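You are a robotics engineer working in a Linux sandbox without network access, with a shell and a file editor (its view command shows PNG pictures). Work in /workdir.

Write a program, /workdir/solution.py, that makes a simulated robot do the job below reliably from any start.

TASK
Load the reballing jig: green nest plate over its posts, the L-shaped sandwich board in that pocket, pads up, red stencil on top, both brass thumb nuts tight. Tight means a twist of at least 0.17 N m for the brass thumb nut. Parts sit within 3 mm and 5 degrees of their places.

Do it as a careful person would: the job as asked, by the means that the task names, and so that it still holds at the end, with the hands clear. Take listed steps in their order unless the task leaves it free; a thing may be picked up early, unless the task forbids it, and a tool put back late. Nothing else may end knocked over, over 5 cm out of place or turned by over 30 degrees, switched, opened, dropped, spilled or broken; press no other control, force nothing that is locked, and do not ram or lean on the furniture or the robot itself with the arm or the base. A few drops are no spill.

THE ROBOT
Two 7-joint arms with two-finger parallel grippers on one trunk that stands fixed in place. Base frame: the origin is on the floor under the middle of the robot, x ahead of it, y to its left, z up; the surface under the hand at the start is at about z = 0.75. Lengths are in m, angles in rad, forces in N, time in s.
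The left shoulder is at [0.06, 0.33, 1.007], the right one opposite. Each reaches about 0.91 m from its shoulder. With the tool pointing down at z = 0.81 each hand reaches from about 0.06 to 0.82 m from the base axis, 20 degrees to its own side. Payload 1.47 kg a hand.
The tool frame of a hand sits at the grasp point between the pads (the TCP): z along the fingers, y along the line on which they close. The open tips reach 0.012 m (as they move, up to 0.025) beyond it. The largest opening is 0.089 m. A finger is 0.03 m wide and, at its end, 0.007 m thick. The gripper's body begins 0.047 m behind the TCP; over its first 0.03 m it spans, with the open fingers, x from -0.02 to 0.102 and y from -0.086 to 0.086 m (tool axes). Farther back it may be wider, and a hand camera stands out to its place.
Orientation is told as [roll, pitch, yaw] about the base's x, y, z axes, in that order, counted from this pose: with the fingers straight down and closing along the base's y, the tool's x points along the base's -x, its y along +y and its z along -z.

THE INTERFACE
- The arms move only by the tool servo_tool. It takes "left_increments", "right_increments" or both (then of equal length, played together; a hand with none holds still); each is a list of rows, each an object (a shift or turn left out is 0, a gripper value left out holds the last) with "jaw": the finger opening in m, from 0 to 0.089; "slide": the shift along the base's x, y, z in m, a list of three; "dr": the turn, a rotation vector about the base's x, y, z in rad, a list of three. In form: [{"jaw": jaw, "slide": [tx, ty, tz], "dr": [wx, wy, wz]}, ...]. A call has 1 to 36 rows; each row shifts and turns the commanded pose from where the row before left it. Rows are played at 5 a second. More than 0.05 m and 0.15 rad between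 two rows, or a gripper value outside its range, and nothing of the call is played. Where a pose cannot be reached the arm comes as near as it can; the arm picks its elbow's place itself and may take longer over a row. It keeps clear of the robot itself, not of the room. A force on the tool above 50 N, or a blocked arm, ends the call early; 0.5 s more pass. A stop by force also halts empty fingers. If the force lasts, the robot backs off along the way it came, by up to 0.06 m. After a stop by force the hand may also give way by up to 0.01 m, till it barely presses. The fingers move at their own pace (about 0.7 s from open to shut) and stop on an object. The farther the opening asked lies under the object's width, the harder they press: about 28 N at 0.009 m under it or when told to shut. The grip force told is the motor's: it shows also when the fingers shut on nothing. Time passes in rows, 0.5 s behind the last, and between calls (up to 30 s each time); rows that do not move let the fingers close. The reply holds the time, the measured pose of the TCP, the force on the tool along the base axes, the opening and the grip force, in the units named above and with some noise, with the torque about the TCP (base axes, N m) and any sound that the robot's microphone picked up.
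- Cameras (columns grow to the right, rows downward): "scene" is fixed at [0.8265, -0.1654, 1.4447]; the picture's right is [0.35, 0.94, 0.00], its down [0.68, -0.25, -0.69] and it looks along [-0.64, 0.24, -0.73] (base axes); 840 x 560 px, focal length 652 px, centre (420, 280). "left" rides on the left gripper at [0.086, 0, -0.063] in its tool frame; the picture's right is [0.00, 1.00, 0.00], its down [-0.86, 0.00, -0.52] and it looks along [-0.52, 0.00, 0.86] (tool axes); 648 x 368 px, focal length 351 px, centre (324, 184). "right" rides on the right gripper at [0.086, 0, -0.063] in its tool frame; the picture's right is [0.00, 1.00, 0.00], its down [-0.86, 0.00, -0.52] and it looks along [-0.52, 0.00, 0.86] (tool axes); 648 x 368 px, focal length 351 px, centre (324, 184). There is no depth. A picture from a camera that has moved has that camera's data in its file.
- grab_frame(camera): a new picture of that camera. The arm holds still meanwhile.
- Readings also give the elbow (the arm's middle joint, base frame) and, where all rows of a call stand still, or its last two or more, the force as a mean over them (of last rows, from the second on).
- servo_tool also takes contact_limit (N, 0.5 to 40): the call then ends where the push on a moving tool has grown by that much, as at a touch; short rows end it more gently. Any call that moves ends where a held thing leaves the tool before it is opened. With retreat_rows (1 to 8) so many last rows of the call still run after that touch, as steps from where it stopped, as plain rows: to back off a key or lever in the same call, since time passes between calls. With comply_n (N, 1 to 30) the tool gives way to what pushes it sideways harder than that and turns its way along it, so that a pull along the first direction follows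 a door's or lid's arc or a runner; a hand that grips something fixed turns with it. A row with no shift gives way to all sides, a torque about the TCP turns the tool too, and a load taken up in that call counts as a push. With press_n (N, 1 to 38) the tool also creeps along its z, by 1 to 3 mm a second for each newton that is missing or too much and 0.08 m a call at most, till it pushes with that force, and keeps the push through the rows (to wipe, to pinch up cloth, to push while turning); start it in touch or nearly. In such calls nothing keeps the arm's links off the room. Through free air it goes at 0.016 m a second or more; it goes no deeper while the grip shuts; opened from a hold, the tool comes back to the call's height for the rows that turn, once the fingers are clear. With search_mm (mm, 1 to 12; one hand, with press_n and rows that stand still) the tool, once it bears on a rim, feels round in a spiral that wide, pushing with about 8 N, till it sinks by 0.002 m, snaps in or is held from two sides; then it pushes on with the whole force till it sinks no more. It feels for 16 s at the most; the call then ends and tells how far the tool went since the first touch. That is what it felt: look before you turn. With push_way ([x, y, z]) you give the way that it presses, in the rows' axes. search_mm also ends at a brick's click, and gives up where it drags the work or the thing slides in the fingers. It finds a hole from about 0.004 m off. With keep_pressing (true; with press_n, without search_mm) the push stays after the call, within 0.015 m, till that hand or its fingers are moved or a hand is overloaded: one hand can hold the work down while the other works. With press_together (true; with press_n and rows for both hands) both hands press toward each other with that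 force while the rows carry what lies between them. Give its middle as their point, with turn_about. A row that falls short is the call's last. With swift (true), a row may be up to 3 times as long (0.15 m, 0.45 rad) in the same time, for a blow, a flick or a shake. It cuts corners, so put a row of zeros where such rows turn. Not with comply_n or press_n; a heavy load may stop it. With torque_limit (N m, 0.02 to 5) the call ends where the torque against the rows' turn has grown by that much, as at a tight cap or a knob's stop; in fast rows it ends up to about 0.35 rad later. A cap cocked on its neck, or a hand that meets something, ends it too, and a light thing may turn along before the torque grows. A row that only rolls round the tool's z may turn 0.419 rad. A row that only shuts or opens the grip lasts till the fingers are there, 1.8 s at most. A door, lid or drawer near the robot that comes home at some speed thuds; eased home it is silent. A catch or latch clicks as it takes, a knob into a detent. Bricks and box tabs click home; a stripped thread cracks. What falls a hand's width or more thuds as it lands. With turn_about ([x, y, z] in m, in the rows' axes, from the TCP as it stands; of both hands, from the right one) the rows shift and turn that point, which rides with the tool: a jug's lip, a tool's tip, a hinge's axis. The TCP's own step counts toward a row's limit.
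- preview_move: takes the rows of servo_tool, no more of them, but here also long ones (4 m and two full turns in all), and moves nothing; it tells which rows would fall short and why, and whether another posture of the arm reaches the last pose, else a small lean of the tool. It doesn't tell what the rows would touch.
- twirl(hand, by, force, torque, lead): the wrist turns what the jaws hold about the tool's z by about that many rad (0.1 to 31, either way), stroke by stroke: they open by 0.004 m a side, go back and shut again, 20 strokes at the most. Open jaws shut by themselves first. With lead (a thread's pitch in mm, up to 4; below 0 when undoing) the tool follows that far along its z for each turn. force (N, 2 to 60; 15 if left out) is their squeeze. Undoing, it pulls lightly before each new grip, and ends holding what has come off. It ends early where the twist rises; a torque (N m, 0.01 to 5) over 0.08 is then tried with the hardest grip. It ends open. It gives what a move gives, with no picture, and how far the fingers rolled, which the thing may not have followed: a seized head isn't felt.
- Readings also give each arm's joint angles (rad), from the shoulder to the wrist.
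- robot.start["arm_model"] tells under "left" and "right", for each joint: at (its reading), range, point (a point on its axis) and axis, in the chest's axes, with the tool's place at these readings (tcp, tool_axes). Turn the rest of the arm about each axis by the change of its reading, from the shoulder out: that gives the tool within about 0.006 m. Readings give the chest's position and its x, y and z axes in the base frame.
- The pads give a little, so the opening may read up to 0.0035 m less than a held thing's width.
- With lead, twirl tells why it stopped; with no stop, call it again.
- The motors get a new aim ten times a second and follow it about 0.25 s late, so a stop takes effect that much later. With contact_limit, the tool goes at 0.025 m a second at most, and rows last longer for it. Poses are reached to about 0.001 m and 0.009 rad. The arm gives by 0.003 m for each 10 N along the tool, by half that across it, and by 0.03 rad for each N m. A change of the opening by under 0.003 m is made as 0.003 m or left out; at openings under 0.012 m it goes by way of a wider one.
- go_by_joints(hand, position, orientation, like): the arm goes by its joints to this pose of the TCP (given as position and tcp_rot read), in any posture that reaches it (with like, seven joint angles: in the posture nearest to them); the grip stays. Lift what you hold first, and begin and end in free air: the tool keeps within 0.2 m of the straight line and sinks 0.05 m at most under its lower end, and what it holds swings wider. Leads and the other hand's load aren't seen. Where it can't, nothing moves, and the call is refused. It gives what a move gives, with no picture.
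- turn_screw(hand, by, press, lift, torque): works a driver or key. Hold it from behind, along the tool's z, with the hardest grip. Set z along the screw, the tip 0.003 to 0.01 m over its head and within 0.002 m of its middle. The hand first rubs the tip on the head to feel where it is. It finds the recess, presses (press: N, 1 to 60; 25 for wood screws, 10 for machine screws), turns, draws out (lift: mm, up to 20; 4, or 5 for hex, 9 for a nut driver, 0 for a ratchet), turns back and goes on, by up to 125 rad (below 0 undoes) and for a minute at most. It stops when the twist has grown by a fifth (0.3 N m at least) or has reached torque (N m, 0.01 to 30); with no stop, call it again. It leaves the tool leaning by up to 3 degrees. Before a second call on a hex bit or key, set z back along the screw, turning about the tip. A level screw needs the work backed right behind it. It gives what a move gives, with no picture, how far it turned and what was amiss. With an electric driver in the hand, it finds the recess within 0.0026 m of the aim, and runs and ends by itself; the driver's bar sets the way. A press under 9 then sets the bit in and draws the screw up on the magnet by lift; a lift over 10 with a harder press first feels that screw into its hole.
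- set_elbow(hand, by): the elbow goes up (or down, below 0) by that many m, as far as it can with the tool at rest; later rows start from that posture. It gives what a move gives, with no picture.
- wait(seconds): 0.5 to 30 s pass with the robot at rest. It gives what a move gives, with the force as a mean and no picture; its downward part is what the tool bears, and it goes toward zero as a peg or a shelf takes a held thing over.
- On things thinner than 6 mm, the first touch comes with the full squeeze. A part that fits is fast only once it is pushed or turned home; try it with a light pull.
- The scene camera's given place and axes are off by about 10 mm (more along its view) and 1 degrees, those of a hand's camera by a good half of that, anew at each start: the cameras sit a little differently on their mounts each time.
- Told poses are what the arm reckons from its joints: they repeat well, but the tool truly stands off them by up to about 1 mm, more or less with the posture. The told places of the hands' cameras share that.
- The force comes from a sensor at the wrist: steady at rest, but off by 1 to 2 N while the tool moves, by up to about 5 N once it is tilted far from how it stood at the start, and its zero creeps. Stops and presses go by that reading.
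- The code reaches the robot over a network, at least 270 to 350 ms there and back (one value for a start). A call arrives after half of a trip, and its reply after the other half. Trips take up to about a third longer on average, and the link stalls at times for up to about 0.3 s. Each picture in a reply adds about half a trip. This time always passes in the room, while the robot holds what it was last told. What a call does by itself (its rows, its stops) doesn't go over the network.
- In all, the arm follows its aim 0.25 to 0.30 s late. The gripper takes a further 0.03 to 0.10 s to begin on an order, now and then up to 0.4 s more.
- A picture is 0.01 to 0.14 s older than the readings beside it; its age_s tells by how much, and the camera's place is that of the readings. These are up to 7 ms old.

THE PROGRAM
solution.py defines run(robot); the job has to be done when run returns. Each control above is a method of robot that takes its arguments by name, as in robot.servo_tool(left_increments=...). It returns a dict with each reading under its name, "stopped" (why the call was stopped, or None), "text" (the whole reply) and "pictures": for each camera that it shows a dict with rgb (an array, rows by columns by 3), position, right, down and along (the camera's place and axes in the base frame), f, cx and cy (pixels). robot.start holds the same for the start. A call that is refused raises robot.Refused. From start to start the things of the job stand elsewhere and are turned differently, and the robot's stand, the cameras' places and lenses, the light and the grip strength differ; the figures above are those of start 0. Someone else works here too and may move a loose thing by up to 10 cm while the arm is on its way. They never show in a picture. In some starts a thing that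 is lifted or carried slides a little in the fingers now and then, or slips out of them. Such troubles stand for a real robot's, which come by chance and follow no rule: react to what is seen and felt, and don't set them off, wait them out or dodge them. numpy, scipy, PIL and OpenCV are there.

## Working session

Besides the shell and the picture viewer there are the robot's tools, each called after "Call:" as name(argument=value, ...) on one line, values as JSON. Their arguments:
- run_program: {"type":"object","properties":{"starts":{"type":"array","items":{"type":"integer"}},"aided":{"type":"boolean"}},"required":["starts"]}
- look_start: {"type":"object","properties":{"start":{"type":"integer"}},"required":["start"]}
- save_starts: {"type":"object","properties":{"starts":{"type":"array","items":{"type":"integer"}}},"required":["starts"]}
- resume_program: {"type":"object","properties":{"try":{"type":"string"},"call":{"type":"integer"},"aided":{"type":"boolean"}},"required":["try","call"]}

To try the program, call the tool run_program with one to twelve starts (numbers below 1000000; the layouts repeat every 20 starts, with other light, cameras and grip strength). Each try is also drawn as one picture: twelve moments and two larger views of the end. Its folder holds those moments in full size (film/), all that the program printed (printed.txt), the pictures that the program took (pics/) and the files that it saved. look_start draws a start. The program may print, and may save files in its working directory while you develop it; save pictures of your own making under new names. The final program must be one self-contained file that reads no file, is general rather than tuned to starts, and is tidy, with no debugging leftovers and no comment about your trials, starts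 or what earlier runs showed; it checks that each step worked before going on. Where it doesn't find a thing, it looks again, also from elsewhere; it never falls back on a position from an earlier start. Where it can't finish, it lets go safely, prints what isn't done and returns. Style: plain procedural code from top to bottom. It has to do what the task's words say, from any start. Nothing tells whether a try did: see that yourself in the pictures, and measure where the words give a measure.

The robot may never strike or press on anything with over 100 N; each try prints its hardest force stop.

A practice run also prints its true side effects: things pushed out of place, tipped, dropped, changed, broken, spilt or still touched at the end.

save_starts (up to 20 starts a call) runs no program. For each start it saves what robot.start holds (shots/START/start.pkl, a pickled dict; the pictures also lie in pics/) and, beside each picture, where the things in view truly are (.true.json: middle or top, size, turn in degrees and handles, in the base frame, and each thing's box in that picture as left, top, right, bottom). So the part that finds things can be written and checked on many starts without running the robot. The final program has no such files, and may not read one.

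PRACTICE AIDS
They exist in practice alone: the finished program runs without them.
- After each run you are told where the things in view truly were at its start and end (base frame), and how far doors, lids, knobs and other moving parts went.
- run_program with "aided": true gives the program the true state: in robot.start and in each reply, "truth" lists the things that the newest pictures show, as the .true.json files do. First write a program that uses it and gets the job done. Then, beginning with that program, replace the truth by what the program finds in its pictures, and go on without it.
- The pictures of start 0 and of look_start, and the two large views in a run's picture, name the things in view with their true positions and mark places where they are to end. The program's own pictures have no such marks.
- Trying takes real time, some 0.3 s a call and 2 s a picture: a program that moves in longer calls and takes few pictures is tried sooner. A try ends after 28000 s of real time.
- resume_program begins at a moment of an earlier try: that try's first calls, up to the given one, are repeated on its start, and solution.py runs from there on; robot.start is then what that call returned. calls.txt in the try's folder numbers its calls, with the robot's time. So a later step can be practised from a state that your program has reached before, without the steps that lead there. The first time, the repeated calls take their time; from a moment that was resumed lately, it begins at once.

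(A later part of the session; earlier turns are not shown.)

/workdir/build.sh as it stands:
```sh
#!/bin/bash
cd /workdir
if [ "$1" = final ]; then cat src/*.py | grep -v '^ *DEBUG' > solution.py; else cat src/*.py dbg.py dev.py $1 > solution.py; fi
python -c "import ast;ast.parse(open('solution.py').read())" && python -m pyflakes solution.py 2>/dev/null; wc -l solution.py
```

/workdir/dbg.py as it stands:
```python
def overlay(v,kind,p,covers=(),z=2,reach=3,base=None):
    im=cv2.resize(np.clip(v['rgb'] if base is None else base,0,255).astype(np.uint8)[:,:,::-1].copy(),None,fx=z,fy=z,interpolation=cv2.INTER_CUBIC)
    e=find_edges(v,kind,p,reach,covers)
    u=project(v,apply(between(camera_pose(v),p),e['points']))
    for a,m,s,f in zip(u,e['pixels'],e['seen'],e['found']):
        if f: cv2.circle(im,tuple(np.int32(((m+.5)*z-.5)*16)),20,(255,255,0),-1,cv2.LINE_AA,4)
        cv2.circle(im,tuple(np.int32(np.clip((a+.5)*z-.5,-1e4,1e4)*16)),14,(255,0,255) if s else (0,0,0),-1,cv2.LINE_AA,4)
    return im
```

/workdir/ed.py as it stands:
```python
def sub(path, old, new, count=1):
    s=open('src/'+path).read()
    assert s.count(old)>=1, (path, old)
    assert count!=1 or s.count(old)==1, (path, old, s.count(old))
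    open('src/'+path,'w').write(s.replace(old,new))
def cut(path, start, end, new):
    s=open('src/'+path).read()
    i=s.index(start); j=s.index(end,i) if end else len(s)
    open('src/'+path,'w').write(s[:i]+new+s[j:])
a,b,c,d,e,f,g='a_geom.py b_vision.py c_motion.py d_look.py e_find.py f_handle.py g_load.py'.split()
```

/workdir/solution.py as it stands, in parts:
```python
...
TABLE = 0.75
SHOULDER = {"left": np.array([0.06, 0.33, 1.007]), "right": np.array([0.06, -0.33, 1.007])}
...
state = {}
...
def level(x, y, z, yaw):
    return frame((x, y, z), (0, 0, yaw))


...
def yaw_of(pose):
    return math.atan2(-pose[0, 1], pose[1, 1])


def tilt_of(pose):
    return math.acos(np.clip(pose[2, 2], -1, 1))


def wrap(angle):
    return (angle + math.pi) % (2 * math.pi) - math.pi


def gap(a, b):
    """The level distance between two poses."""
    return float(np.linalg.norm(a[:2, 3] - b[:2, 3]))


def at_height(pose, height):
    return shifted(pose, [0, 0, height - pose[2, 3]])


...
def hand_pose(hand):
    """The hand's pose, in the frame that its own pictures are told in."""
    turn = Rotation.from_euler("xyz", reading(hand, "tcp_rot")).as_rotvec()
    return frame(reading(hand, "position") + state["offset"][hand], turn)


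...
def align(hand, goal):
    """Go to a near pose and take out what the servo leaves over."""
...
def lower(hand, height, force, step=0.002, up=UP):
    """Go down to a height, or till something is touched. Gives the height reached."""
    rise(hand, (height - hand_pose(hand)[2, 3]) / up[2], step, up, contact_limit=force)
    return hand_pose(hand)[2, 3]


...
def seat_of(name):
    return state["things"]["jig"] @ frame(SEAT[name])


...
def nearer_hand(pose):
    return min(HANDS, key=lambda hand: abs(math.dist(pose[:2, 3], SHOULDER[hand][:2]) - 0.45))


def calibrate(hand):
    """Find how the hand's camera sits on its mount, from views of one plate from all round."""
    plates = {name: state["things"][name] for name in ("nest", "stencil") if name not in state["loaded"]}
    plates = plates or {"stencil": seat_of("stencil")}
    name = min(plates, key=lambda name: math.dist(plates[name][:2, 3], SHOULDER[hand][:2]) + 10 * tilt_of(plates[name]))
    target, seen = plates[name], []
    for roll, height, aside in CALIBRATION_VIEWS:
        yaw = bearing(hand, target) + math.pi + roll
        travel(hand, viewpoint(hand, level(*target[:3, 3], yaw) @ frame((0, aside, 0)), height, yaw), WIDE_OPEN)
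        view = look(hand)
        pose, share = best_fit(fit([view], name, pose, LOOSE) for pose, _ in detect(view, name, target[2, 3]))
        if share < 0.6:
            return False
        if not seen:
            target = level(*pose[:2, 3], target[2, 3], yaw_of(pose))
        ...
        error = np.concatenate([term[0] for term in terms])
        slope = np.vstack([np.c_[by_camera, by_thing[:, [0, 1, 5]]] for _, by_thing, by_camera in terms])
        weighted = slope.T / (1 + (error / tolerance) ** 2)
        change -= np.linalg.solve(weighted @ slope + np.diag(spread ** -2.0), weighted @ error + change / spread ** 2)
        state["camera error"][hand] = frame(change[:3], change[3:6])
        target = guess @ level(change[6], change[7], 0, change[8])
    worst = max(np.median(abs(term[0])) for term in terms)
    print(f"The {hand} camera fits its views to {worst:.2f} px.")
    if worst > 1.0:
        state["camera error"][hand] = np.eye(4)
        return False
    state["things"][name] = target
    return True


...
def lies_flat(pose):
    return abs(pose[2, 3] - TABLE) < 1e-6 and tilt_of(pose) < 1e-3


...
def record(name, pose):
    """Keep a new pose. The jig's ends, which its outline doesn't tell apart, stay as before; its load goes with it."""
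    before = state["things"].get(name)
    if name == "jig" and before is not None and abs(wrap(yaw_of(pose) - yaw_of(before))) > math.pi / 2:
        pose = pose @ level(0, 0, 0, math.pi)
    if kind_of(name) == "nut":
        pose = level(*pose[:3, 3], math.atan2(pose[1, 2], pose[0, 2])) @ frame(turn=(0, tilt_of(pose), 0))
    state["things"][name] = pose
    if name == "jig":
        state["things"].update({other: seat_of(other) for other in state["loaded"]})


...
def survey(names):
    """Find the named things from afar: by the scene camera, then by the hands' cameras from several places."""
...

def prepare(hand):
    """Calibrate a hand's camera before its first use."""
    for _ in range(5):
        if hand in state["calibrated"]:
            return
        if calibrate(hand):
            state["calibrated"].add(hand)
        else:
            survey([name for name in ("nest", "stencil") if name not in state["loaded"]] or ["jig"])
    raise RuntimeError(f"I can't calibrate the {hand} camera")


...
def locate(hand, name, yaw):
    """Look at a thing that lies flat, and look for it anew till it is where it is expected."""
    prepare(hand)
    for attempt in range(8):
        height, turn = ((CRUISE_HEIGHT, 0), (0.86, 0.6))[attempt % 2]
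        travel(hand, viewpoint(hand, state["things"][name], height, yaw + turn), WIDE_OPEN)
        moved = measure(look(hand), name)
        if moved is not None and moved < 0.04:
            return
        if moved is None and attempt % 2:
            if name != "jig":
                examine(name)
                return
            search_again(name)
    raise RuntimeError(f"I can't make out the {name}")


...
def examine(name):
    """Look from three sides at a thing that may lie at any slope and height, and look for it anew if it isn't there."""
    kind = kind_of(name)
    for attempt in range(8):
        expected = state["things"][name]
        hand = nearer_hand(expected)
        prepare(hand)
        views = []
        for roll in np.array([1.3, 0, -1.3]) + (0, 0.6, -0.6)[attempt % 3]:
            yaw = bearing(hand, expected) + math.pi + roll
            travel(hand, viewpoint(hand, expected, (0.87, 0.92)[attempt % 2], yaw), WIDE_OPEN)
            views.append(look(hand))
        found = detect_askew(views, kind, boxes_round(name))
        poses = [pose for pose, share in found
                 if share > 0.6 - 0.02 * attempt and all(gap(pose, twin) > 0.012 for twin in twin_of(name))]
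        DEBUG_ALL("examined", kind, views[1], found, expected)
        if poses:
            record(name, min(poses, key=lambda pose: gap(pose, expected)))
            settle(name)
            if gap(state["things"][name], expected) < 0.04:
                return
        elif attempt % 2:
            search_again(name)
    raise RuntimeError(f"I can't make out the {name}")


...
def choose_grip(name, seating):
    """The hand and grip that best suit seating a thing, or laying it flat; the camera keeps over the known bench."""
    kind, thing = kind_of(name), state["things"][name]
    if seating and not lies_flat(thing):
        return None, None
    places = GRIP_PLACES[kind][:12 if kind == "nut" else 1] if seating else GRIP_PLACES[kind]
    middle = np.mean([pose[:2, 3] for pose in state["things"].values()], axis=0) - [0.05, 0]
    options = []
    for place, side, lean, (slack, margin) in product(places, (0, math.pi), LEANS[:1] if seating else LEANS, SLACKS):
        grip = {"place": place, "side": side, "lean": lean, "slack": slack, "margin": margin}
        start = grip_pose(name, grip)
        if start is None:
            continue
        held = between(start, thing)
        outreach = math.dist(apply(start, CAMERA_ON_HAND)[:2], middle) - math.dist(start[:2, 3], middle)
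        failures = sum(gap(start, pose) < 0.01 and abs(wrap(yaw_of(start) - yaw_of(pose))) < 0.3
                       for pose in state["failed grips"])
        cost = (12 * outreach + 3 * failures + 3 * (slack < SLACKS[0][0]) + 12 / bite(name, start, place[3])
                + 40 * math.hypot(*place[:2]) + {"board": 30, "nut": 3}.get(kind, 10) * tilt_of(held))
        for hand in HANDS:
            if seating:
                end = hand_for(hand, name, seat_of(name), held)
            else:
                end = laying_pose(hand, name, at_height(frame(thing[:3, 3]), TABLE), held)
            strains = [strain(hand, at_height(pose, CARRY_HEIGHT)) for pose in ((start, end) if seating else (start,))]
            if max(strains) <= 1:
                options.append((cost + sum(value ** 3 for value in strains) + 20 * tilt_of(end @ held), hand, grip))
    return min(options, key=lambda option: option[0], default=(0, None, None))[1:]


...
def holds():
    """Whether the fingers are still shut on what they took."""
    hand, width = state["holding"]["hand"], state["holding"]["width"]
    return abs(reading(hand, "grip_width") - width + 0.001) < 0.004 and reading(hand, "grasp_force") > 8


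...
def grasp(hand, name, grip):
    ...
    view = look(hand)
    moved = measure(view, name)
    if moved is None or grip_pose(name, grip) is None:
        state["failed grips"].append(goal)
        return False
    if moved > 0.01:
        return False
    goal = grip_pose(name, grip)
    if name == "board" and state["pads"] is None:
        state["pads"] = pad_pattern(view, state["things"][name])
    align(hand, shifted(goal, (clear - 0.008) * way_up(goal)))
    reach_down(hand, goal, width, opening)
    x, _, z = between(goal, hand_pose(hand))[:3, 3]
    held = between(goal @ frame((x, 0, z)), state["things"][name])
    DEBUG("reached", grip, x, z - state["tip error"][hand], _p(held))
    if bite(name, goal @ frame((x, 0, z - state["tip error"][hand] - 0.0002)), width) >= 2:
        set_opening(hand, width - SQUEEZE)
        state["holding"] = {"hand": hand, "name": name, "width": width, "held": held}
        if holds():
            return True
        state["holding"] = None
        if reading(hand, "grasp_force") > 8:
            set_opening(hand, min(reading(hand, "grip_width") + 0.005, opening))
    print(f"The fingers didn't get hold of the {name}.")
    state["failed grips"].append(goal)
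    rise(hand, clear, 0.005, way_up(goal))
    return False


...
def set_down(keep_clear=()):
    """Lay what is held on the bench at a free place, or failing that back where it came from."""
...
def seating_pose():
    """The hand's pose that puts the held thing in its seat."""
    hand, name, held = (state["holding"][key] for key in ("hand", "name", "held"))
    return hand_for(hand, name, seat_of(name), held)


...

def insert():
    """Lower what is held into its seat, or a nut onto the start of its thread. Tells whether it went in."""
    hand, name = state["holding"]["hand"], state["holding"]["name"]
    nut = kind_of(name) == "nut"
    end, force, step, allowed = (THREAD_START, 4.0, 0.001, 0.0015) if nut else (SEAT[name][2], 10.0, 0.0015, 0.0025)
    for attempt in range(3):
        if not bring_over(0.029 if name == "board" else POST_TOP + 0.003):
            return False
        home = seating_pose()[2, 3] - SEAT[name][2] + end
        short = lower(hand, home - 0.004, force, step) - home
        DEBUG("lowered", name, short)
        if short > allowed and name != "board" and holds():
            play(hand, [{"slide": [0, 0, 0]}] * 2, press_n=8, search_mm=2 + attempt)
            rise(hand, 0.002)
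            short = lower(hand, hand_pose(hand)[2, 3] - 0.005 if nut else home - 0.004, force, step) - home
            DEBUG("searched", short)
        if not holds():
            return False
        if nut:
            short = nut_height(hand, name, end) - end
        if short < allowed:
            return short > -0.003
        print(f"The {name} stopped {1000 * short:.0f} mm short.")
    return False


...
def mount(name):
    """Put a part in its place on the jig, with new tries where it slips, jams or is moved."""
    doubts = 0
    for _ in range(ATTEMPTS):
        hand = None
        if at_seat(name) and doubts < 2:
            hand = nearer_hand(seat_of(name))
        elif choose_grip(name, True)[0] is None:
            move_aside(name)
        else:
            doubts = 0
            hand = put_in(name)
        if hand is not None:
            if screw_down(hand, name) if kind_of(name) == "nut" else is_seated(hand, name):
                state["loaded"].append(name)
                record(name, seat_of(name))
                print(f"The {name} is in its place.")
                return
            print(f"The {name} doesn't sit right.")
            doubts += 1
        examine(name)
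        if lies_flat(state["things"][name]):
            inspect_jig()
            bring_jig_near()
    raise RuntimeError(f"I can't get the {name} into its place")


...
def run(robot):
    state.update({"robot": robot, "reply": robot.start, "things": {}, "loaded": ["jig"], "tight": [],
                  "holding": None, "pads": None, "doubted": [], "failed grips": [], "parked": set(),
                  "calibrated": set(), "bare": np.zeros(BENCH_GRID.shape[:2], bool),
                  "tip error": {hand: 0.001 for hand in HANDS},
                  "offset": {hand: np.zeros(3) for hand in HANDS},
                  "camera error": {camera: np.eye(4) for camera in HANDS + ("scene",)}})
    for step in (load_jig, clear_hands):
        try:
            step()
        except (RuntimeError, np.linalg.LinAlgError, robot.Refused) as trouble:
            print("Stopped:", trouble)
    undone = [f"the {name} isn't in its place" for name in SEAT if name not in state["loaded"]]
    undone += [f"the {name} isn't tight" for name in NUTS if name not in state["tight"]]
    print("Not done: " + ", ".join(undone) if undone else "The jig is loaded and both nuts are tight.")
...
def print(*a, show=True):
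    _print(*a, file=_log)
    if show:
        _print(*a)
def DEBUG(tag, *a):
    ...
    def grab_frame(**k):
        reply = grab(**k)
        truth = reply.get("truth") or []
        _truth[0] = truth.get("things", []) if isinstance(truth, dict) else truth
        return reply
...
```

View /workdir/v/a.png

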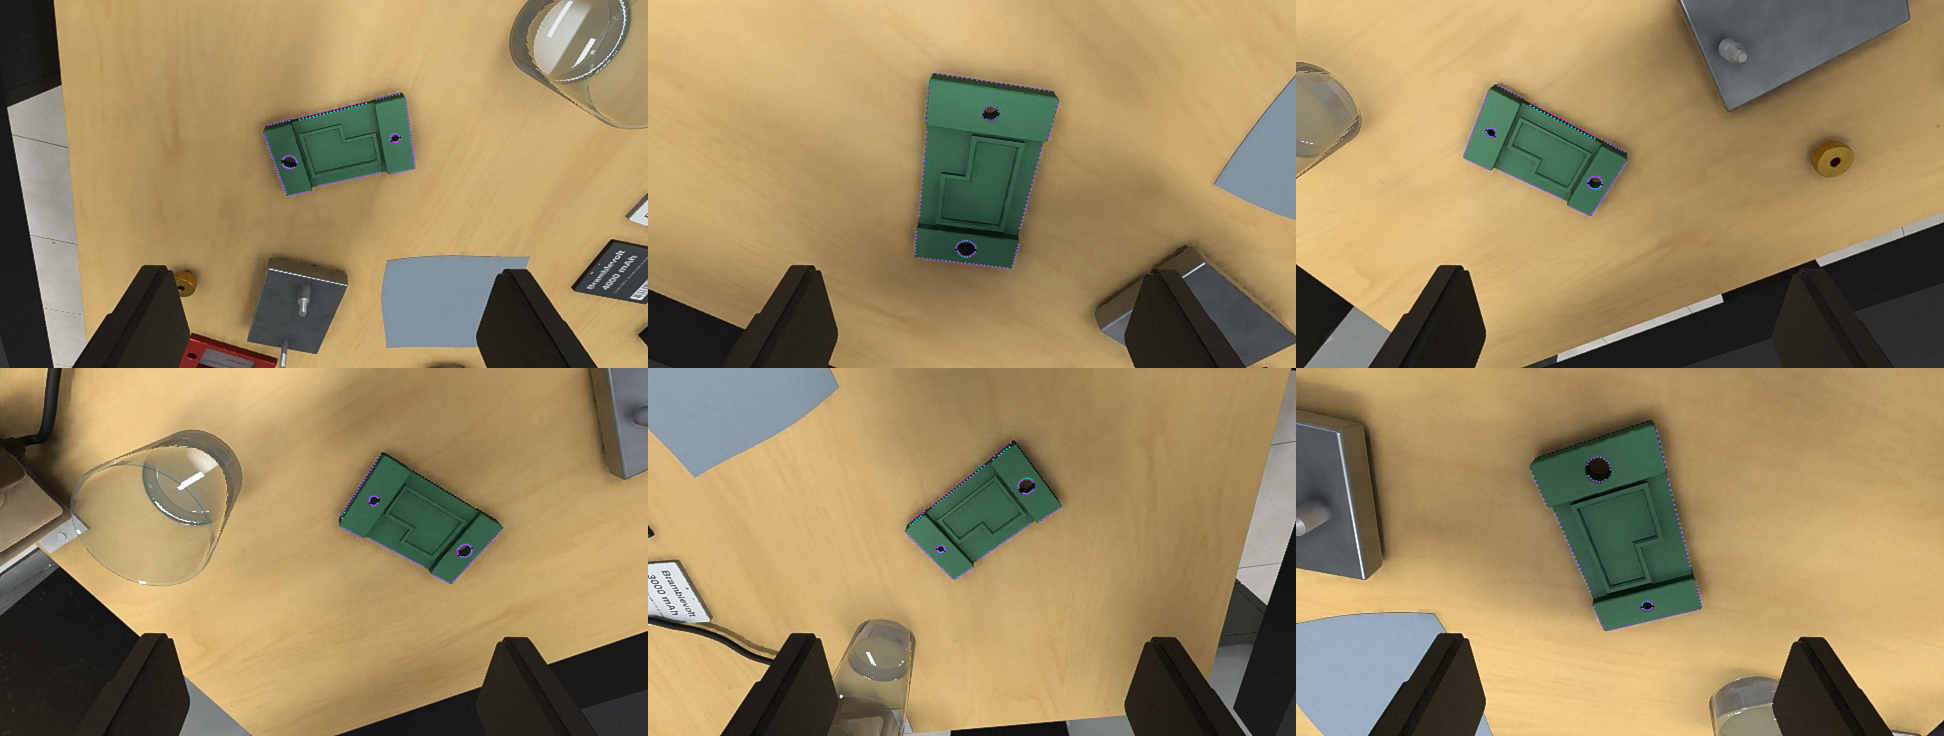

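```bash
cd /workdir; cat > /tmp/e.py <<'EOF'
exec(open('ed.py').read())
sub(e, '''    """Keep a new pose. The jig's ends, which its outline doesn't tell apart, stay as before; its load goes with it."""
    before = state["things"].get(name)
    if name == "jig" and before is not None and abs(wrap(yaw_of(pose) - yaw_of(before))) > math.pi / 2:
        pose = pose @ level(0, 0, 0, math.pi)
''', '''    """Keep a new pose. The jig stays flat, with its ends the way round that they were; its load goes with it."""
    if name == "jig":
        swapped = abs(wrap(yaw_of(pose) - yaw_of(state["things"].get(name, pose)))) > math.pi / 2
        pose = level(*pose[:2, 3], TABLE, yaw_of(pose) + math.pi * swapped)
''')
sub(f, '''    if name == "board" and state["pads"] is None:
''', '''    if name == "board" and lies_flat(state["things"][name]):
''')
sub(d, '''def calibrate(hand):
    """Find how the hand's camera sits on its mount, from views of one plate from all round."""''',
'''def calibrate(hand, limit):
    """Find how the hand's camera sits on its mount, from views of one plate that agree to within limit pixels."""''')
sub(d, "if worst > 1.0:", "if worst > limit:")
sub(e, '''    for _ in range(5):
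        if hand in state["calibrated"]:
            return
        if calibrate(hand):
            state["calibrated"].add(hand)
        else:
            survey([name for name in ("nest", "stencil") if name not in state["loaded"]] or ["jig"])
    raise''', '''    for limit in (1.0, 1.4, 1.8, 2.2, 2.6):
        if calibrate(hand, limit):
            return
        survey(["nest", "stencil"])
    raise''')
sub(e, '''    """Calibrate a hand's camera before its first use."""''', '''    """Calibrate a hand's camera, and look for the plates anew where that fails."""''')
sub(e, '''    prepare(hand)
    for attempt in range(8):
        height''', '''    for attempt in range(8):
        height''')
sub(e, '''        prepare(hand)
        views = []''', '''        views = []''')
sub(d, '''    plates = {name: state["things"][name] for name in ("nest", "stencil") if name not in state["loaded"]}
    plates = plates or {"stencil": seat_of("stencil")}
    name = min(plates, key=lambda name: math.dist(plates[name][:2, 3], SHOULDER[hand][:2]) + 10 * tilt_of(plates[name]))
    target, seen = plates[name], []
''', '''    name = min(("nest", "stencil"), key=lambda name: math.dist(state["things"][name][:2, 3], SHOULDER[hand][:2]))
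    target, seen = state["things"][name], []
''')
sub(g, '''                  "calibrated": set(), "bare"''', '''                  "misses": [], "bare"''')
sub(f, '''                options.append((cost + sum(value ** 3 for value in strains) + 20 * tilt_of(end @ held), hand, grip))
''', '''                effort = sum(value ** 3 for value in strains) + state["misses"].count((name, hand))
                options.append((cost + effort + 20 * tilt_of(end @ held), hand, grip))
''')
sub(g, '''        if holds():
            set_down()
        else:''', '''        if holds():
            state["misses"].append((name, hand))
            set_down()
        else:''')
sub(g, '''            doubts += 1
''', '''            state["misses"].append((name, hand))
            doubts += 1
''')
sub(g, '''def insert():
''', '''def lower_board(hand, height, force, step):
    """Lower the board, and do so anew where the hand has drifted on the way: the pocket's rim is too low to be felt."""
    reached = lower(hand, height, force, step)
    for _ in range(5):
        DEBUG("drift", gap(hand_pose(hand), seating_pose()), reached - seating_pose()[2, 3])
        if gap(hand_pose(hand), seating_pose()) < 0.0007 or not holds():
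            break
        align(hand, at_height(seating_pose(), reached + 0.002))
        reached = lower(hand, height, force, step)
    return reached


def insert():
''')
sub(g, '''        short = lower(hand, home - 0.004, force, step) - home
        DEBUG("lowered"''', '''        short = (lower_board if name == "board" else lower)(hand, home - 0.004, force, step) - home
        DEBUG("lowered"''')
EOF
python /tmp/e.py; grep -n "calibrated" src/*.py
cat > h4.py <<'EOF'

_twist = twist
def twist(hand, name, by, torque):
    ok = _twist(hand, name, by, torque)
    rolled = state["reply"]["fingers rolled"]
    t = state["robot"].grab_frame(camera=hand).get("truth") or []
    t = t.get("things", []) if isinstance(t, dict) else t
    t = [x for x in t if "thumb nut" in x["name"] and math.dist(x["centre"][:2], seat_of(name)[:2, 3]) < 0.01]
    print("T", name, by, torque, "stop" if ok else "-", rolled, [x["yaw"] for x in t], show=False)
    return ok
RUN_DOWN_TORQUES = (0.08,) * 5
def tighten(name):
    hand = nearer_hand(seat_of(name))
    for by, torque in ((1, 0.12), (1, 0.17), (2, 0.23), (1, 0.3), (0.25, 0.3), (0.25, 0.3), (0.25, 0.3), (2, 0.5)):
        twist(hand, name, by, torque)
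    return True
EOF
./build.sh final; awk 'length>120{print FILENAME":"FNR": "length": "$0}' solution.py; python lint.py; ./build.sh h4.py
grep -h "in hand nut" runs/*/debug.txt | grep -o "share [0-9.]*" | awk '{print $2}' | sort -n | tr '\n' ' '
```

```text
1605 solution.py
unused ['run'] dups []
run UNDEFINED {'trouble'}
1716 solution.py
0.67 0.67 0.68 0.69 0.69 0.70 0.70 0.71 0.71 0.73 0.73 0.74 0.75 0.76 0.79 0.80 0.84 0.86 0.86 0.86 0.87 0.87 0.87 0.87 0.88 0.88 0.88 0.88 0.88 0.88 0.88 0.89 0.89 0.89 0.89 0.89 0.89 0.89 0.89 0.89 0.89 0.89 0.90 0.90 0.90 0.90 0.90 0.90 0.90 0.90 0.90 0.90 0.90 0.90 0.90 0.91 0.91 0.91 0.91 0.92 0.92 0.92 0.92 0.92 0.92 0.92 0.92 0.92 0.92 0.93 0.93 0.93 0.93 0.93 0.93 0.93 0.93 0.93 0.93 0.93 0.93 0.93 0.94 0.94 0.94 0.94 0.94 0.94 0.94 0.95 0.95 0.96 0.96 0.99 
```

Call:
run_program(starts=[1006,1004,1019,1024,1025,1007], aided=true)

```text
start 1006: the program ran to its end; ended at 1516 s after 719 calls; force stops 0; side effects: none; picture: runs/033_start1006/film.png
truly, at the start (base frame, m): green nest plate middle [0.443, 0.245, 0.755], turned 89.0 degrees; sandwich board middle [0.286, 0.195, 0.752], turned 62.0 degrees; red stencil middle [0.334, -0.064, 0.754], turned 137.0 degrees; brass thumb nut middle [0.366, 0.217, 0.757], turned -18.0 degrees; brass thumb nut middle [0.326, 0.086, 0.757], turned -120.0 degrees; drinking glass middle [0.512, 0.355, 0.793], turned 90.0 degrees; battery charger plug middle [0.58, 0.44, 0.806], turned 0.0 degrees; reballing jig middle [0.415, 0.07, 0.774], turned -90.0 degrees; battery charger cord middle [0.655, 0.343, 0.759]; board brush middle [0.54, -0.128, 0.753], turned 121.0 degrees; spare battery middle [0.695, 0.275, 0.752], turned 86.0 degrees; steel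 parts dish middle [0.615, -0.015, 0.758], turned 90.0 degrees; polishing cloth middle [0.564, 0.106, 0.75], its own corners [[0.649, 0.066, 0.751], [0.603, 0.186, 0.75], [0.482, 0.146, 0.751], [0.528, 0.026, 0.75]], 100% lying open; press weight middle [0.615, -0.19, 0.776], turned 66.0 degrees; spare battery middle [0.7, 0.195, 0.752], turned 93.0 degrees
truly, at the end (base frame, m): green nest plate middle [0.415, 0.071, 0.773], turned -90.0 degrees; sandwich board middle [0.415, 0.07, 0.776], turned -90.0 degrees; red stencil middle [0.356, -0.024, 0.754], turned -25.0 degrees; brass thumb nut middle [0.366, 0.217, 0.757], turned -18.0 degrees; brass thumb nut middle [0.326, 0.086, 0.757], turned -120.0 degrees; drinking glass middle [0.512, 0.355, 0.793], turned 90.0 degrees; battery charger plug middle [0.58, 0.44, 0.806], turned 0.0 degrees
The left camera fits its views to 0.33 px.
The right camera fits its views to 0.33 px.
The nest has slipped out of the fingers.
The nest is in its place.
The board is in its place.
The stencil has slipped out of the fingers.
The fingers didn't get hold of the stencil.
The fingers didn't get hold of the stencil.
The fingers didn't get hold of the stencil.
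The fingers didn't get hold of the stencil.
The fingers didn't get hold of the stencil.
The fingers didn't get hold of the stencil.
The fingers didn't get hold of the stencil.
The fingers didn't get hold of the stencil.
The fingers didn't get hold of the stencil.
The fingers didn't get hold of the stencil.
The fingers didn't get hold of the stencil.
The fingers didn't get hold of the stencil.
The fingers didn't get hold of the stencil.
The fingers didn't get hold of the stencil.
The fingers didn't get hold of the stencil.
The fingers didn't get hold of the stencil.
The fingers didn't get hold of the stencil.
The fingers didn't get hold of the stencil.
The fingers didn't get hold of the stencil.
The fingers didn't get hold of the stencil.
The fingers didn't get hold of the stencil.
The fingers didn't get hold of the stencil.
Stopped: I can't get the stencil into its place
Not done: the stencil isn't in its place, the nut 1 isn't in its place, the nut 2 isn't in its place, the nut 1 isn't tight, the nut 2 isn't tight

start 1004: the program ran to its end; ended at 1000 s after 379 calls; force stops 0; side effects: none; picture: runs/033_start1004/film.png
truly, at the start (base frame, m): green nest plate middle [0.457, 0.093, 0.755], turned 30.0 degrees; sandwich board middle [0.506, -0.346, 0.752], turned -140.0 degrees; red stencil middle [0.414, -0.196, 0.754], turned -11.0 degrees; brass thumb nut middle [0.358, -0.078, 0.757], turned 26.0 degrees; brass thumb nut middle [0.408, -0.366, 0.757], turned -59.0 degrees; reballing jig middle [0.465, -0.08, 0.774], turned -90.0 degrees; drinking glass middle [0.562, 0.205, 0.793], turned 90.0 degrees; polishing cloth middle [0.614, -0.044, 0.75], its own corners [[0.699, -0.084, 0.751], [0.653, 0.036, 0.75], [0.532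, -0.004, 0.751], [0.578, -0.124, 0.75]], 100% lying open; battery charger plug middle [0.63, 0.29, 0.806], turned 0.0 degrees; battery charger cord middle [0.705, 0.193, 0.759]; steel parts dish middle [0.665, -0.165, 0.758], turned 90.0 degrees; spare battery middle [0.75, 0.045, 0.752], turned 93.0 degrees; spare battery middle [0.745, 0.125, 0.752], turned 86.0 degrees; old phone screen middle [0.61, -0.485, 0.751], turned 90.0 degrees; board brush middle [0.59, -0.278, 0.753], turned 121.0 degrees; logic board middle [0.61, -0.615, 0.751], turned 92.0 degrees
truly, at the end (base frame, m): green nest plate middle [0.464, -0.079, 0.773], turned -92.0 degrees; red stencil middle [0.464, -0.079, 0.783], turned -92.0 degrees; brass thumb nut middle [0.465, -0.04, 0.794], turned 31.0 degrees; brass thumb nut middle [0.462, -0.118, 0.794], turned -129.0 degrees; old phone screen middle [0.61, -0.485, 0.751], turned 90.0 degrees; board brush middle [0.59, -0.278, 0.753], turned 121.0 degrees
truly, parts that move: charger switch slides from 0 (shut) to 10 (open) mm: 0 at the start, 0 to 0 on the way, 0 at the end
The left camera fits its views to 0.52 px.
The right camera fits its views to 0.61 px.
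The nest is in its place.
The board is in its place.
The stencil is in its place.
The nut 1 is in its place.
The nut 2 is in its place.
The jig is loaded and both nuts are tight.

start 1019: the program ran to its end; ended at 1481 s after 450 calls; force stops 0; side effects: none; picture: runs/033_start1019/film.png
truly, at the start (base frame, m): green nest plate middle [0.691, 0.187, 0.755], turned -103.0 degrees; sandwich board middle [0.609, 0.197, 0.752], turned 149.0 degrees; red stencil middle [0.653, -0.225, 0.754], turned 174.0 degrees; brass thumb nut middle [0.612, 0.065, 0.757], turned -150.0 degrees; brass thumb nut middle [0.578, -0.059, 0.757], turned 77.0 degrees; reballing jig middle [0.715, 0.02, 0.774], turned -90.0 degrees
truly, at the end (base frame, m): green nest plate middle [0.673, 0.002, 0.773], turned -90.0 degrees; red stencil middle [0.673, 0.002, 0.783], turned -90.0 degrees; brass thumb nut middle [0.672, 0.041, 0.794], turned -140.0 degrees; brass thumb nut middle [0.672, -0.037, 0.794], turned 29.0 degrees
truly, parts that move: top right small parts cabinet drawer slides from 0 (shut) to 125 (open) mm: 0 at the start, 0 to 0 on the way, 0 at the end; second right small parts cabinet drawer slides from 0 (shut) to 125 (open) mm: 0 at the start, 0 to 0 on the way, 0 at the end; third right small parts cabinet drawer slides from 0 (shut) to 125 (open) mm: 0 at the start, 0 to 0 on the way, 0 at the end
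The left camera fits its views to 0.58 px.
The right camera fits its views to 0.56 px.
The nest is in its place.
The board is in its place.
The stencil is in its place.
The nut 1 doesn't sit right.
The nut 1 is in its place.
The nut 2 is in its place.
The jig is loaded and both nuts are tight.

start 1024: the program ran to its end; ended at 1050 s after 404 calls; force stops 0; side effects: none; picture: runs/033_start1024/film.png
truly, at the start (base frame, m): green nest plate middle [0.457, 0.094, 0.755], turned 30.0 degrees; sandwich board middle [0.506, -0.346, 0.752], turned -140.0 degrees; red stencil middle [0.414, -0.196, 0.754], turned -11.0 degrees; brass thumb nut middle [0.358, -0.078, 0.757], turned 27.0 degrees; brass thumb nut middle [0.408, -0.366, 0.757], turned -59.0 degrees; reballing jig middle [0.465, -0.08, 0.774], turned -90.0 degrees; drinking glass middle [0.562, 0.205, 0.793], turned 90.0 degrees; polishing cloth middle [0.614, -0.044, 0.75], its own corners [[0.699, -0.084, 0.751], [0.653, 0.036, 0.75], [0.532, -0.004, 0.751], [0.578, -0.124, 0.75]], 100% lying open; battery charger plug middle [0.63, 0.29, 0.806], turned 0.0 degrees; battery charger cord middle [0.705, 0.193, 0.759]; old phone screen middle [0.61, -0.485, 0.751], turned 90.0 degrees; spare battery middle [0.75, 0.045, 0.752], turned 93.0 degrees; spare battery middle [0.745, 0.125, 0.752], turned 86.0 degrees; steel parts dish middle [0.665, -0.165, 0.758], turned 90.0 degrees; logic board middle [0.61, -0.615, 0.751], turned 92.0 degrees; board brush middle [0.59, -0.278, 0.753], turned 121.0 degrees
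truly, at the end (base frame, m): green nest plate middle [0.463, -0.078, 0.773], turned -90.0 degrees; red stencil middle [0.463, -0.078, 0.783], turned -90.0 degrees; brass thumb nut middle [0.463, -0.039, 0.794], turned 33.0 degrees; brass thumb nut middle [0.463, -0.117, 0.794], turned -131.0 degrees; drinking glass middle [0.562, 0.205, 0.793], turned 90.0 degrees; old phone screen middle [0.61, -0.485, 0.751], turned 90.0 degrees; board brush middle [0.59, -0.278, 0.753], turned 121.0 degrees
truly, parts that move: charger switch slides from 0 (shut) to 10 (open) mm: 0 at the start, 0 to 0 on the way, 0 at the end; right mat lid turns from 0 (shut) to 150 (open) degrees: -0 at the start, -0 to -0 on the way, -0 at the end; middle mat lid turns from 0 (shut) to 150 (open) degrees: -0 at the start, -0 to -0 on the way, -0 at the end; left mat lid turns from 0 (shut) to 150 (open) degrees: -0 at the start, -0 to -0 on the way, -0 at the end
The left camera fits its views to 1.03 px.
The left camera fits its views to 0.81 px.
The right camera fits its views to 0.19 px.
The nest is in its place.
The board is in its place.
The stencil is in its place.
The nut 1 is in its place.
The nut 2 is in its place.
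The jig is loaded and both nuts are tight.

start 1025: the program ran to its end; ended at 1198 s after 487 calls; force stops 0; side effects: none; picture: runs/033_start1025/film.png
truly, at the start (base frame, m): green nest plate middle [0.618, 0.205, 0.755], turned 124.0 degrees; sandwich board middle [0.587, -0.018, 0.752], turned -135.0 degrees; red stencil middle [0.667, -0.13, 0.754], turned -5.0 degrees; brass thumb nut middle [0.641, -0.224, 0.757], turned 81.0 degrees; brass thumb nut middle [0.58, 0.11, 0.757], turned -68.0 degrees; reballing jig middle [0.715, 0.02, 0.774], turned -90.0 degrees
truly, at the end (base frame, m): green nest plate middle [0.667, 0.004, 0.773], turned -90.0 degrees; red stencil middle [0.668, 0.005, 0.783], turned -90.0 degrees; brass thumb nut middle [0.667, -0.034, 0.794], turned -23.0 degrees; brass thumb nut middle [0.667, 0.044, 0.794], turned -16.0 degrees
truly, parts that move: top right small parts cabinet drawer slides from 0 (shut) to 125 (open) mm: 0 at the start, 0 to 0 on the way, 0 at the end; second right small parts cabinet drawer slides from 0 (shut) to 125 (open) mm: 0 at the start, 0 to 0 on the way, 0 at the end; third right small parts cabinet drawer slides from 0 (shut) to 125 (open) mm: 0 at the start, 0 to 0 on the way, 0 at the end
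The left camera fits its views to 0.25 px.
The right camera fits its views to 0.36 px.
The nest doesn't sit right.
The nest is in its place.
The board is in its place.
The stencil is in its place.
The nut 1 is in its place.
The nut 2 is in its place.
The jig is loaded and both nuts are tight.

start 1007: the program ran to its end; ended at 1105 s after 411 calls; force stops 0; side effects: none; picture: runs/033_start1007/film.png
truly, at the start (base frame, m): green nest plate middle [0.408, 0.198, 0.755], turned -148.0 degrees; sandwich board middle [0.355, 0.042, 0.752], turned 143.0 degrees; red stencil middle [0.449, -0.235, 0.754], turned 92.0 degrees; brass thumb nut middle [0.514, -0.194, 0.757], turned -122.0 degrees; brass thumb nut middle [0.401, -0.098, 0.757], turned -64.0 degrees; reballing jig middle [0.515, 0.02, 0.774], turned -90.0 degrees; drinking glass middle [0.612, 0.305, 0.793], turned 90.0 degrees; polishing cloth middle [0.664, 0.056, 0.75], its own corners [[0.749, 0.016, 0.751], [0.703, 0.136, 0.75], [0.582, 0.096, 0.751], [0.628, -0.024, 0.75]], 100% lying open; battery charger plug middle [0.68, 0.39, 0.806], turned 0.0 degrees; steel parts dish middle [0.715, -0.065, 0.758], turned 90.0 degrees; battery charger cord middle [0.755, 0.293, 0.759]; spare battery middle [0.8, 0.145, 0.752], turned 93.0 degrees; board brush middle [0.64, -0.178, 0.753], turned 121.0 degrees; spare battery middle [0.795, 0.225, 0.752], turned 86.0 degrees
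truly, at the end (base frame, m): green nest plate middle [0.515, 0.02, 0.773], turned -90.0 degrees; red stencil middle [0.515, 0.021, 0.783], turned -90.0 degrees; brass thumb nut middle [0.515, -0.019, 0.794], turned 150.0 degrees; brass thumb nut middle [0.515, 0.059, 0.794], turned -120.0 degrees; drinking glass middle [0.612, 0.305, 0.793], turned 90.0 degrees
truly, parts that move: third right small parts cabinet drawer slides from 0 (shut) to 125 (open) mm: 0 at the start, 0 to 0 on the way, 0 at the end; second right small parts cabinet drawer slides from 0 (shut) to 125 (open) mm: 0 at the start, 0 to 0 on the way, 0 at the end; bottom right small parts cabinet drawer slides from 0 (shut) to 125 (open) mm: 0 at the start, 0 to 0 on the way, 0 at the end; middle mat lid turns from 0 (shut) to 150 (open) degrees: -0 at the start, -0 to -0 on the way, -0 at the end
The left camera fits its views to 0.50 px.
The right camera fits its views to 0.30 px.
The nest is in its place.
The board has slipped out of the fingers.
The board is in its place.
The stencil has slipped out of the fingers.
The stencil is in its place.
The nut 1 is in its place.
The nut 2 is in its place.
The jig is loaded and both nuts are tight.
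```

```bash
cd /workdir; for d in runs/033_*; do echo "== $d g=$(grep -E 'set_opening' $d/debug.txt | grep -o ' g [0-9]*' | awk '$2>15{printf "%s ", $2}' | cut -c1-24)"; grep '^T ' $d/debug.txt | awk '{if($3!=p){printf "\n  nut%s: ",$3;p=$3} printf "%s/%s%s r%.2f %s | ", $4,$5,($6=="stop"?"*":""),$7,$8}'; echo; grep drift $d/debug.txt | tr '\n' ' '; grep "seated board" $d/debug.txt | sed 's/.*share/share/'; done
```

```text
== runs/033_start1004 g=22 22 20 20 21 21 20 20 

  nut1: 13/0.08 r13.00 [15.0] | 13/0.08 r13.00 [-11.0] | 13/0.08* r11.43 [52.0] | 
  nut2: 13/0.08 r13.00 [-142.0] | 13/0.08 r13.00 [-167.0] | 13/0.08* r11.35 [-112.0] | 1/0.12* r0.45 [-122.0] | 1/0.17* r0.04 [-121.0] | 2/0.23 r2.01 [-128.0] | 1/0.3 r0.99 [-128.0] | 0.25/0.3 r0.24 [-128.0] | 0.25/0.3 r0.24 [-128.0] | 0.25/0.3 r0.24 [-128.0] | 2/0.5 r2.01 [-129.0] | 
  nut1: 1/0.12* r0.04 [38.0] | 1/0.17* r0.02 [39.0] | 2/0.23* r0.02 [32.0] | 1/0.3 r0.99 [31.0] | 0.25/0.3 r0.24 [31.0] | 0.25/0.3 r0.24 [31.0] | 0.25/0.3 r0.24 [31.0] | 2/0.5 r2.01 [31.0] | 
[216] drift 0.0005 0.002 share 0.91 | [-0.9 -0.2  0.1] [-0.36 -0.02  0.29]
== runs/033_start1006 g=21 22 21 22 22 22 21 20 

[271] drift 0.001 0.0015 [279] drift 0.0006 0.0019 share 0.89 | [-1.   0.4 -0.2] [-0.12 -0.28 -0.13]
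== runs/033_start1007 g=24 23 23 23 22 22 22 22 

  nut1: 13/0.08 r13.00 [-136.0] | 13/0.08 r13.00 [-161.0] | 13/0.08* r11.40 [-102.0] | 
  nut2: 13/0.08 r13.00 [135.0] | 13/0.08 r13.00 [110.0] | 13/0.08* r11.40 [169.0] | 1/0.12* r0.16 [154.0] | 1/0.17* r0.02 [154.0] | 2/0.23* r0.12 [154.0] | 1/0.3 r0.99 [151.0] | 0.25/0.3 r0.24 [151.0] | 0.25/0.3 r0.24 [152.0] | 0.25/0.3 r0.24 [152.0] | 2/0.5 r2.01 [150.0] | 
  nut1: 1/0.12* r0.02 [-115.0] | 1/0.17* r0.02 [-116.0] | 2/0.23* r0.02 [-117.0] | 1/0.3 r0.99 [-119.0] | 0.25/0.3 r0.24 [-119.0] | 0.25/0.3 r0.24 [-119.0] | 0.25/0.3 r0.24 [-119.0] | 2/0.5 r2.01 [-120.0] | 
share 0.87 | [ 0.1 -0.5 -0.3] [ 0.05 -0.42  0.19]
== runs/033_start1019 g=27 28 27 26 24 24 26 24 

  nut1: 13/0.08 r13.00 [-140.0] | 13/0.08 r13.00 [-165.0] | 13/0.08* r12.41 [-163.0] | 13/0.08 r13.00 [-150.0] | 13/0.08 r13.00 [-175.0] | 13/0.08* r11.48 [-116.0] | 
  nut2: 13/0.08 r13.00 [14.0] | 13/0.08 r13.00 [-9.0] | 13/0.08* r11.47 [42.0] | 1/0.12* r0.66 [31.0] | 1/0.17* r0.02 [31.0] | 2/0.23* r0.02 [31.0] | 1/0.3 r0.99 [31.0] | 0.25/0.3 r0.24 [30.0] | 0.25/0.3 r0.24 [30.0] | 0.25/0.3 r0.24 [30.0] | 2/0.5 r2.01 [29.0] | 
  nut1: 1/0.12* r0.12 [-128.0] | 1/0.17* r0.02 [-134.0] | 2/0.23* r0.16 [-136.0] | 1/0.3 r0.99 [-137.0] | 0.25/0.3 r0.24 [-138.0] | 0.25/0.3 r0.24 [-138.0] | 0.25/0.3 r0.24 [-138.0] | 2/0.5 r2.01 [-140.0] | 
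[252] drift 0.0002 0.0019 share 0.92 | [-0.8 -0.8 -0.2] [-0.02  0.11 -0.14]
== runs/033_start1024 g=26 26 24 24 26 25 25 25 

  nut1: 13/0.08 r13.00 [17.0] | 13/0.08 r13.00 [-10.0] | 13/0.08* r11.41 [53.0] | 
  nut2: 13/0.08 r13.00 [-142.0] | 13/0.08 r13.00 [-167.0] | 13/0.08* r11.33 [-115.0] | 1/0.12* r0.17 [-129.0] | 1/0.17* r0.12 [-127.0] | 2/0.23* r0.26 [-129.0] | 1/0.3* r0.99 [-130.0] | 0.25/0.3 r0.24 [-130.0] | 0.25/0.3 r0.24 [-130.0] | 0.25/0.3 r0.24 [-130.0] | 2/0.5 r2.01 [-132.0] | 
  nut1: 1/0.12* r0.02 [39.0] | 1/0.17 r0.99 [34.0] | 2/0.23 r2.01 [33.0] | 1/0.3 r0.99 [33.0] | 0.25/0.3 r0.24 [33.0] | 0.25/0.3 r0.24 [33.0] | 0.25/0.3 r0.24 [33.0] | 2/0.5 r2.01 [33.0] | 
[271] drift 0.0008 0.0015 [279] drift 0.0014 0.0025 [286] drift 0.0007 0.002 [289] drift 0.0006 0.0013 share 0.85 | [-0.6  0.  -0.2] [ 0.09  0.   -0.13]
== runs/033_start1025 g=28 28 26 27 26 26 26 26 

  nut1: 13/0.08 r13.00 [-32.0] | 13/0.08 r13.00 [-58.0] | 13/0.08* r11.05 [1.0] | 
  nut2: 13/0.08 r13.00 [-34.0] | 13/0.08 r13.00 [-56.0] | 13/0.08* r11.52 [-12.0] | 1/0.12* r0.02 [-14.0] | 1/0.17* r0.17 [-20.0] | 2/0.23 r2.01 [-22.0] | 1/0.3 r0.99 [-22.0] | 0.25/0.3 r0.24 [-22.0] | 0.25/0.3 r0.24 [-22.0] | 0.25/0.3 r0.24 [-22.0] | 2/0.5 r2.01 [-23.0] | 
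  nut1: 1/0.12* r0.14 [-3.0] | 1/0.17* r0.02 [-1.0] | 2/0.23* r0.30 [-12.0] | 1/0.3 r0.99 [-14.0] | 0.25/0.3 r0.24 [-14.0] | 0.25/0.3 r0.24 [-14.0] | 0.25/0.3 r0.24 [-15.0] | 2/0.5 r2.01 [-16.0] | 
[391] drift 0.0007 0.0012 share 0.74 | [ 0.2 -0.2  0.2] [0.02 0.04 0.43]
```

```bash
cd /workdir; awk '/stencil has slipped/{p=1} p' runs/033_start1006/debug.txt | grep -v '^   \.' | cut -c1-200 | head -34; echo; awk '/stencil has slipped/{p=1} p' runs/033_start1006/debug.txt | grep -m2 -B9 "didn't get hold" | cut -c1-230
```

```text
The stencil has slipped out of the fingers.
[347] #30 examined stencil left [374.6  -1.1 760.2] [ -6.41 -29.   152.7 ] share 0.97 | [ 5.2 35.  10.2] [-21.5    0.83  -4.34]
      TRUE [0.373, -0.004, 0.764] yaw -25.0 tilt 21 [0.75, 0.778]
      tilt 22 middle [373.9  -2.5 763.9]
[347] grip right {'place': (0.02, 0, 0, 0.0556), 'side': 3.141592653589793, 'lean': 0, 'slack': 0.006, 'margin': 0.001}
[370] #31 measure stencil right [373.5  -1.6 760.3] [ -6.4  -29.   152.66] share 0.99 | [0.8 0.8 0.3] [ 0.   -0.   -0.04]
      TRUE [0.373, -0.004, 0.764] yaw -25.0 tilt 21 [0.75, 0.778]
[387] reached {'place': (0.02, 0, 0, 0.0556), 'side': 3.141592653589793, 'lean': 0, 'slack': 0.006, 'margin': 0.001} -0.0001 -0.0 [ 20.1   0.  -26.7] [  -0.01   -0.   -180.  ]
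[391] lay [337.7 -15.5 776.7] [ -0.    -0.01 -24.85] [356. -24. 750.] [  0.    -0.   155.15]
[427] #32 examined stencil left [357.3 -22.1 750.2] [ -0.31  -0.25 155.51] share 1.00 | [-1.  -1.3  0.2] [-0.22  0.18  0.2 ]
      tilt 0 middle [357.3 -22.1 754.2]
[435] #33 measure nest left [415.8  71.9 768. ] [ 0.    0.   90.25] share 0.88 | [-0.2  0.5  0. ] [0.  0.  0.1]
[450] #34 measure stencil right [356.2 -22.5 750. ] [  0.     0.   155.44] share 0.85 | [0.8 0.8 0. ] [ 0.    0.   -0.07]
[450] grip right {'place': (0, 0, 0, 0.0556), 'side': 3.141592653589793, 'lean': 0, 'slack': 0.012, 'margin': 0.004}
[456] #35 measure stencil right [356.1 -22.6 750. ] [  0.     0.   155.43] share 1.00 | [0.1 0.1 0. ] [ 0.    0.   -0.02]
[464] touch 0.0106 0.001
[465] reached {'place': (0, 0, 0, 0.0556), 'side': 3.141592653589793, 'lean': 0, 'slack': 0.012, 'margin': 0.004} -0.0002 0.0102 [  0.2   0.  -33.2] [  -0.   -0. -180.]
The fingers didn't get hold of the stencil.
[490] #36 examined stencil left [357.2 -22.2 750.2] [ -0.29  -0.16 155.5 ] share 0.92 | [-0.8 -0.8  0.2] [-0.16  0.18  0.07]
      tilt 0 middle [357.2 -22.2 754.2]
[498] #37 measure nest left [415.8  71.9 768. ] [ 0.    0.   90.27] share 0.91 | [-0.1  0.   0. ] [0.   0.   0.02]
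[500] #38 measure stencil left [357.4 -22.2 750. ] [  0.     0.   155.44] share 0.85 | [-0.2 -0.1  0. ] [ 0.    0.   -0.06]
[500] grip left {'place': (0, 0, 0, 0.0556), 'side': 0, 'lean': 0, 'slack': 0.012, 'margin': 0.004}
[506] #39 measure stencil left [356.6 -22.4 750. ] [  0.     0.   155.43] share 1.00 | [0.6 0.6 0. ] [ 0.    0.   -0.01]
[510] touch 0.0092 0.001
[511] reached {'place': (0, 0, 0, 0.0556), 'side': 0, 'lean': 0, 'slack': 0.012, 'margin': 0.004} 0.0002 0.0086 [ -0.2  -0.  -32.8] [ 0.  0. -0.]
The fingers didn't get hold of the stencil.
[525] #40 examined stencil left [357.2 -22.1 750.3] [ -0.28  -0.25 155.48] share 0.92 | [-0.5 -0.5  0.3] [-0.22  0.16  0.06]
      tilt 0 middle [357.2 -22.1 754.3]
[533] #41 measure nest left [415.9  72.  768. ] [ 0.    0.   90.27] share 0.89 | [ 0.1 -0.1  0. ] [ 0.    0.   -0.01]
[547] #42 measure stencil right [356.4 -22.6 750. ] [  0.     0.   155.41] share 0.85 | [0.6 0.7 0. ] [ 0.    0.   -0.08]
[547] grip right {'place': (0, 0, 0, 0.0556), 'side': 3.141592653589793, 'lean': 0, 'slack': 0.012, 'margin': 0.004}
[552] #43 measure stencil right [355.9 -22.3 750. ] [  0.     0.   155.42] share 1.00 | [ 0.6 -0.   0. ] [0.   0.   0.01]
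[557] touch 0.0096 0.001

[456] #35 measure stencil right [356.1 -22.6 750. ] [  0.     0.   155.43] share 1.00 | [0.1 0.1 0. ] [ 0.    0.   -0.02]
   . 457.6 take>grasp>align>move r [356.2 -22.9 785.8] rot [ 0.    0.   -0.43] F [ 0.  -0.4 -0.4] w 0.0675 g 0 q [0.6, 0.2, 0.2, 2.4, -0.1, 0.5, -1.9] 
   . 458.9 take>grasp>align>move r [357.4 -22.9 787.1] rot [ 0.    0.   -0.42] F [-0.4 -0.1 -0.4] w 0.0675 g 0 q [0.6, 0.2, 0.2, 2.4, -0.1, 0.6, -1.9] 
   . 460.3 take>grasp>align>move r [356.7 -24.3 786. ] rot [ 0.    0.   -0.43] F [-0.2 -0.1 -0.6] w 0.0675 g 0 q [0.6, 0.2, 0.2, 2.4, -0.1, 0.5, -1.9] 
   . 461.6 take>grasp>align>move r [357.2 -22.8 786.2] rot [-0.01 -0.   -0.42] F [-0.2 -0.4 -0.5] w 0.0675 g 0 q [0.6, 0.2, 0.2, 2.4, -0.1, 0.6, -1.9] 
   . 463.9 grasp>reach_down>lower>rise r [356.8 -22.6 779.6] rot [-0.   -0.   -0.42] F [-0.3 -0.3 -0.2] w 0.0675 g 0 q [0.6, 0.2, 0.2, 2.4, -0.1, 0.5, -1.9] stopped in row 7 (right hand): the force on the tool changed by as much a
[464] touch 0.0106 0.001
   . 465.2 take>grasp>reach_down>rise r [356.9 -22.7 782.7] rot [-0.01 -0.   -0.42] F [-0.1 -0.4 -0.7] w 0.0675 g 0 q [0.6, 0.2, 0.2, 2.4, -0.1, 0.5, -1.9] 
[465] reached {'place': (0, 0, 0, 0.0556), 'side': 3.141592653589793, 'lean': 0, 'slack': 0.012, 'margin': 0.004} -0.0002 0.0102 [  0.2   0.  -33.2] [  -0.   -0. -180.]
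The fingers didn't get hold of the stencil.
--
[500] grip left {'place': (0, 0, 0, 0.0556), 'side': 0, 'lean': 0, 'slack': 0.012, 'margin': 0.004}
   . 502.7 grasp>travel>pass_over>move l [356.  -22.9 838.7] rot [-0.    0.    2.72] F [ 0.1 -0.7  0.3] w 0.0679 g 0 q [-0.2, 0.4, 1.1, 2.2, -0.5, 0.8, 0.8] 
   . 505.6 grasp>travel>pass_over>move l [357.1 -24.3 794.1] rot [0.01 0.   2.71] F [ 0.  -0.5  0.3] w 0.0679 g 0 q [-0.1, 0.5, 1.0, 2.2, -0.6, 0.7, 0.9] 
[506] #39 measure stencil left [356.6 -22.4 750. ] [  0.     0.   155.43] share 1.00 | [0.6 0.6 0. ] [ 0.    0.   -0.01]
   . 507.6 take>grasp>align>move l [356.1 -23.4 785.3] rot [-0.   0.   2.7] F [ 0.2 -0.9  0.3] w 0.0679 g 0 q [-0.1, 0.5, 1.0, 2.2, -0.6, 0.7, 0.9] 
   . 509.9 grasp>reach_down>lower>rise l [355.8 -24.  779. ] rot [-0.   0.   2.7] F [-0.5 -0.8  1. ] w 0.0679 g 0 q [-0.1, 0.5, 0.9, 2.2, -0.7, 0.7, 0.9] stopped in row 7 (left hand): the force on the tool changed by as much as wa
[510] touch 0.0092 0.001
   . 511.3 take>grasp>reach_down>rise l [356.  -23.4 781.9] rot [-0.   0.   2.7] F [ 0.  -0.6 -0.1] w 0.0679 g 0 q [-0.1, 0.5, 0.9, 2.2, -0.6, 0.7, 0.9] 
[511] reached {'place': (0, 0, 0, 0.0556), 'side': 0, 'lean': 0, 'slack': 0.012, 'margin': 0.004} 0.0002 0.0086 [ -0.2  -0.  -32.8] [ 0.  0. -0.]
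The fingers didn't get hold of the stencil.
```

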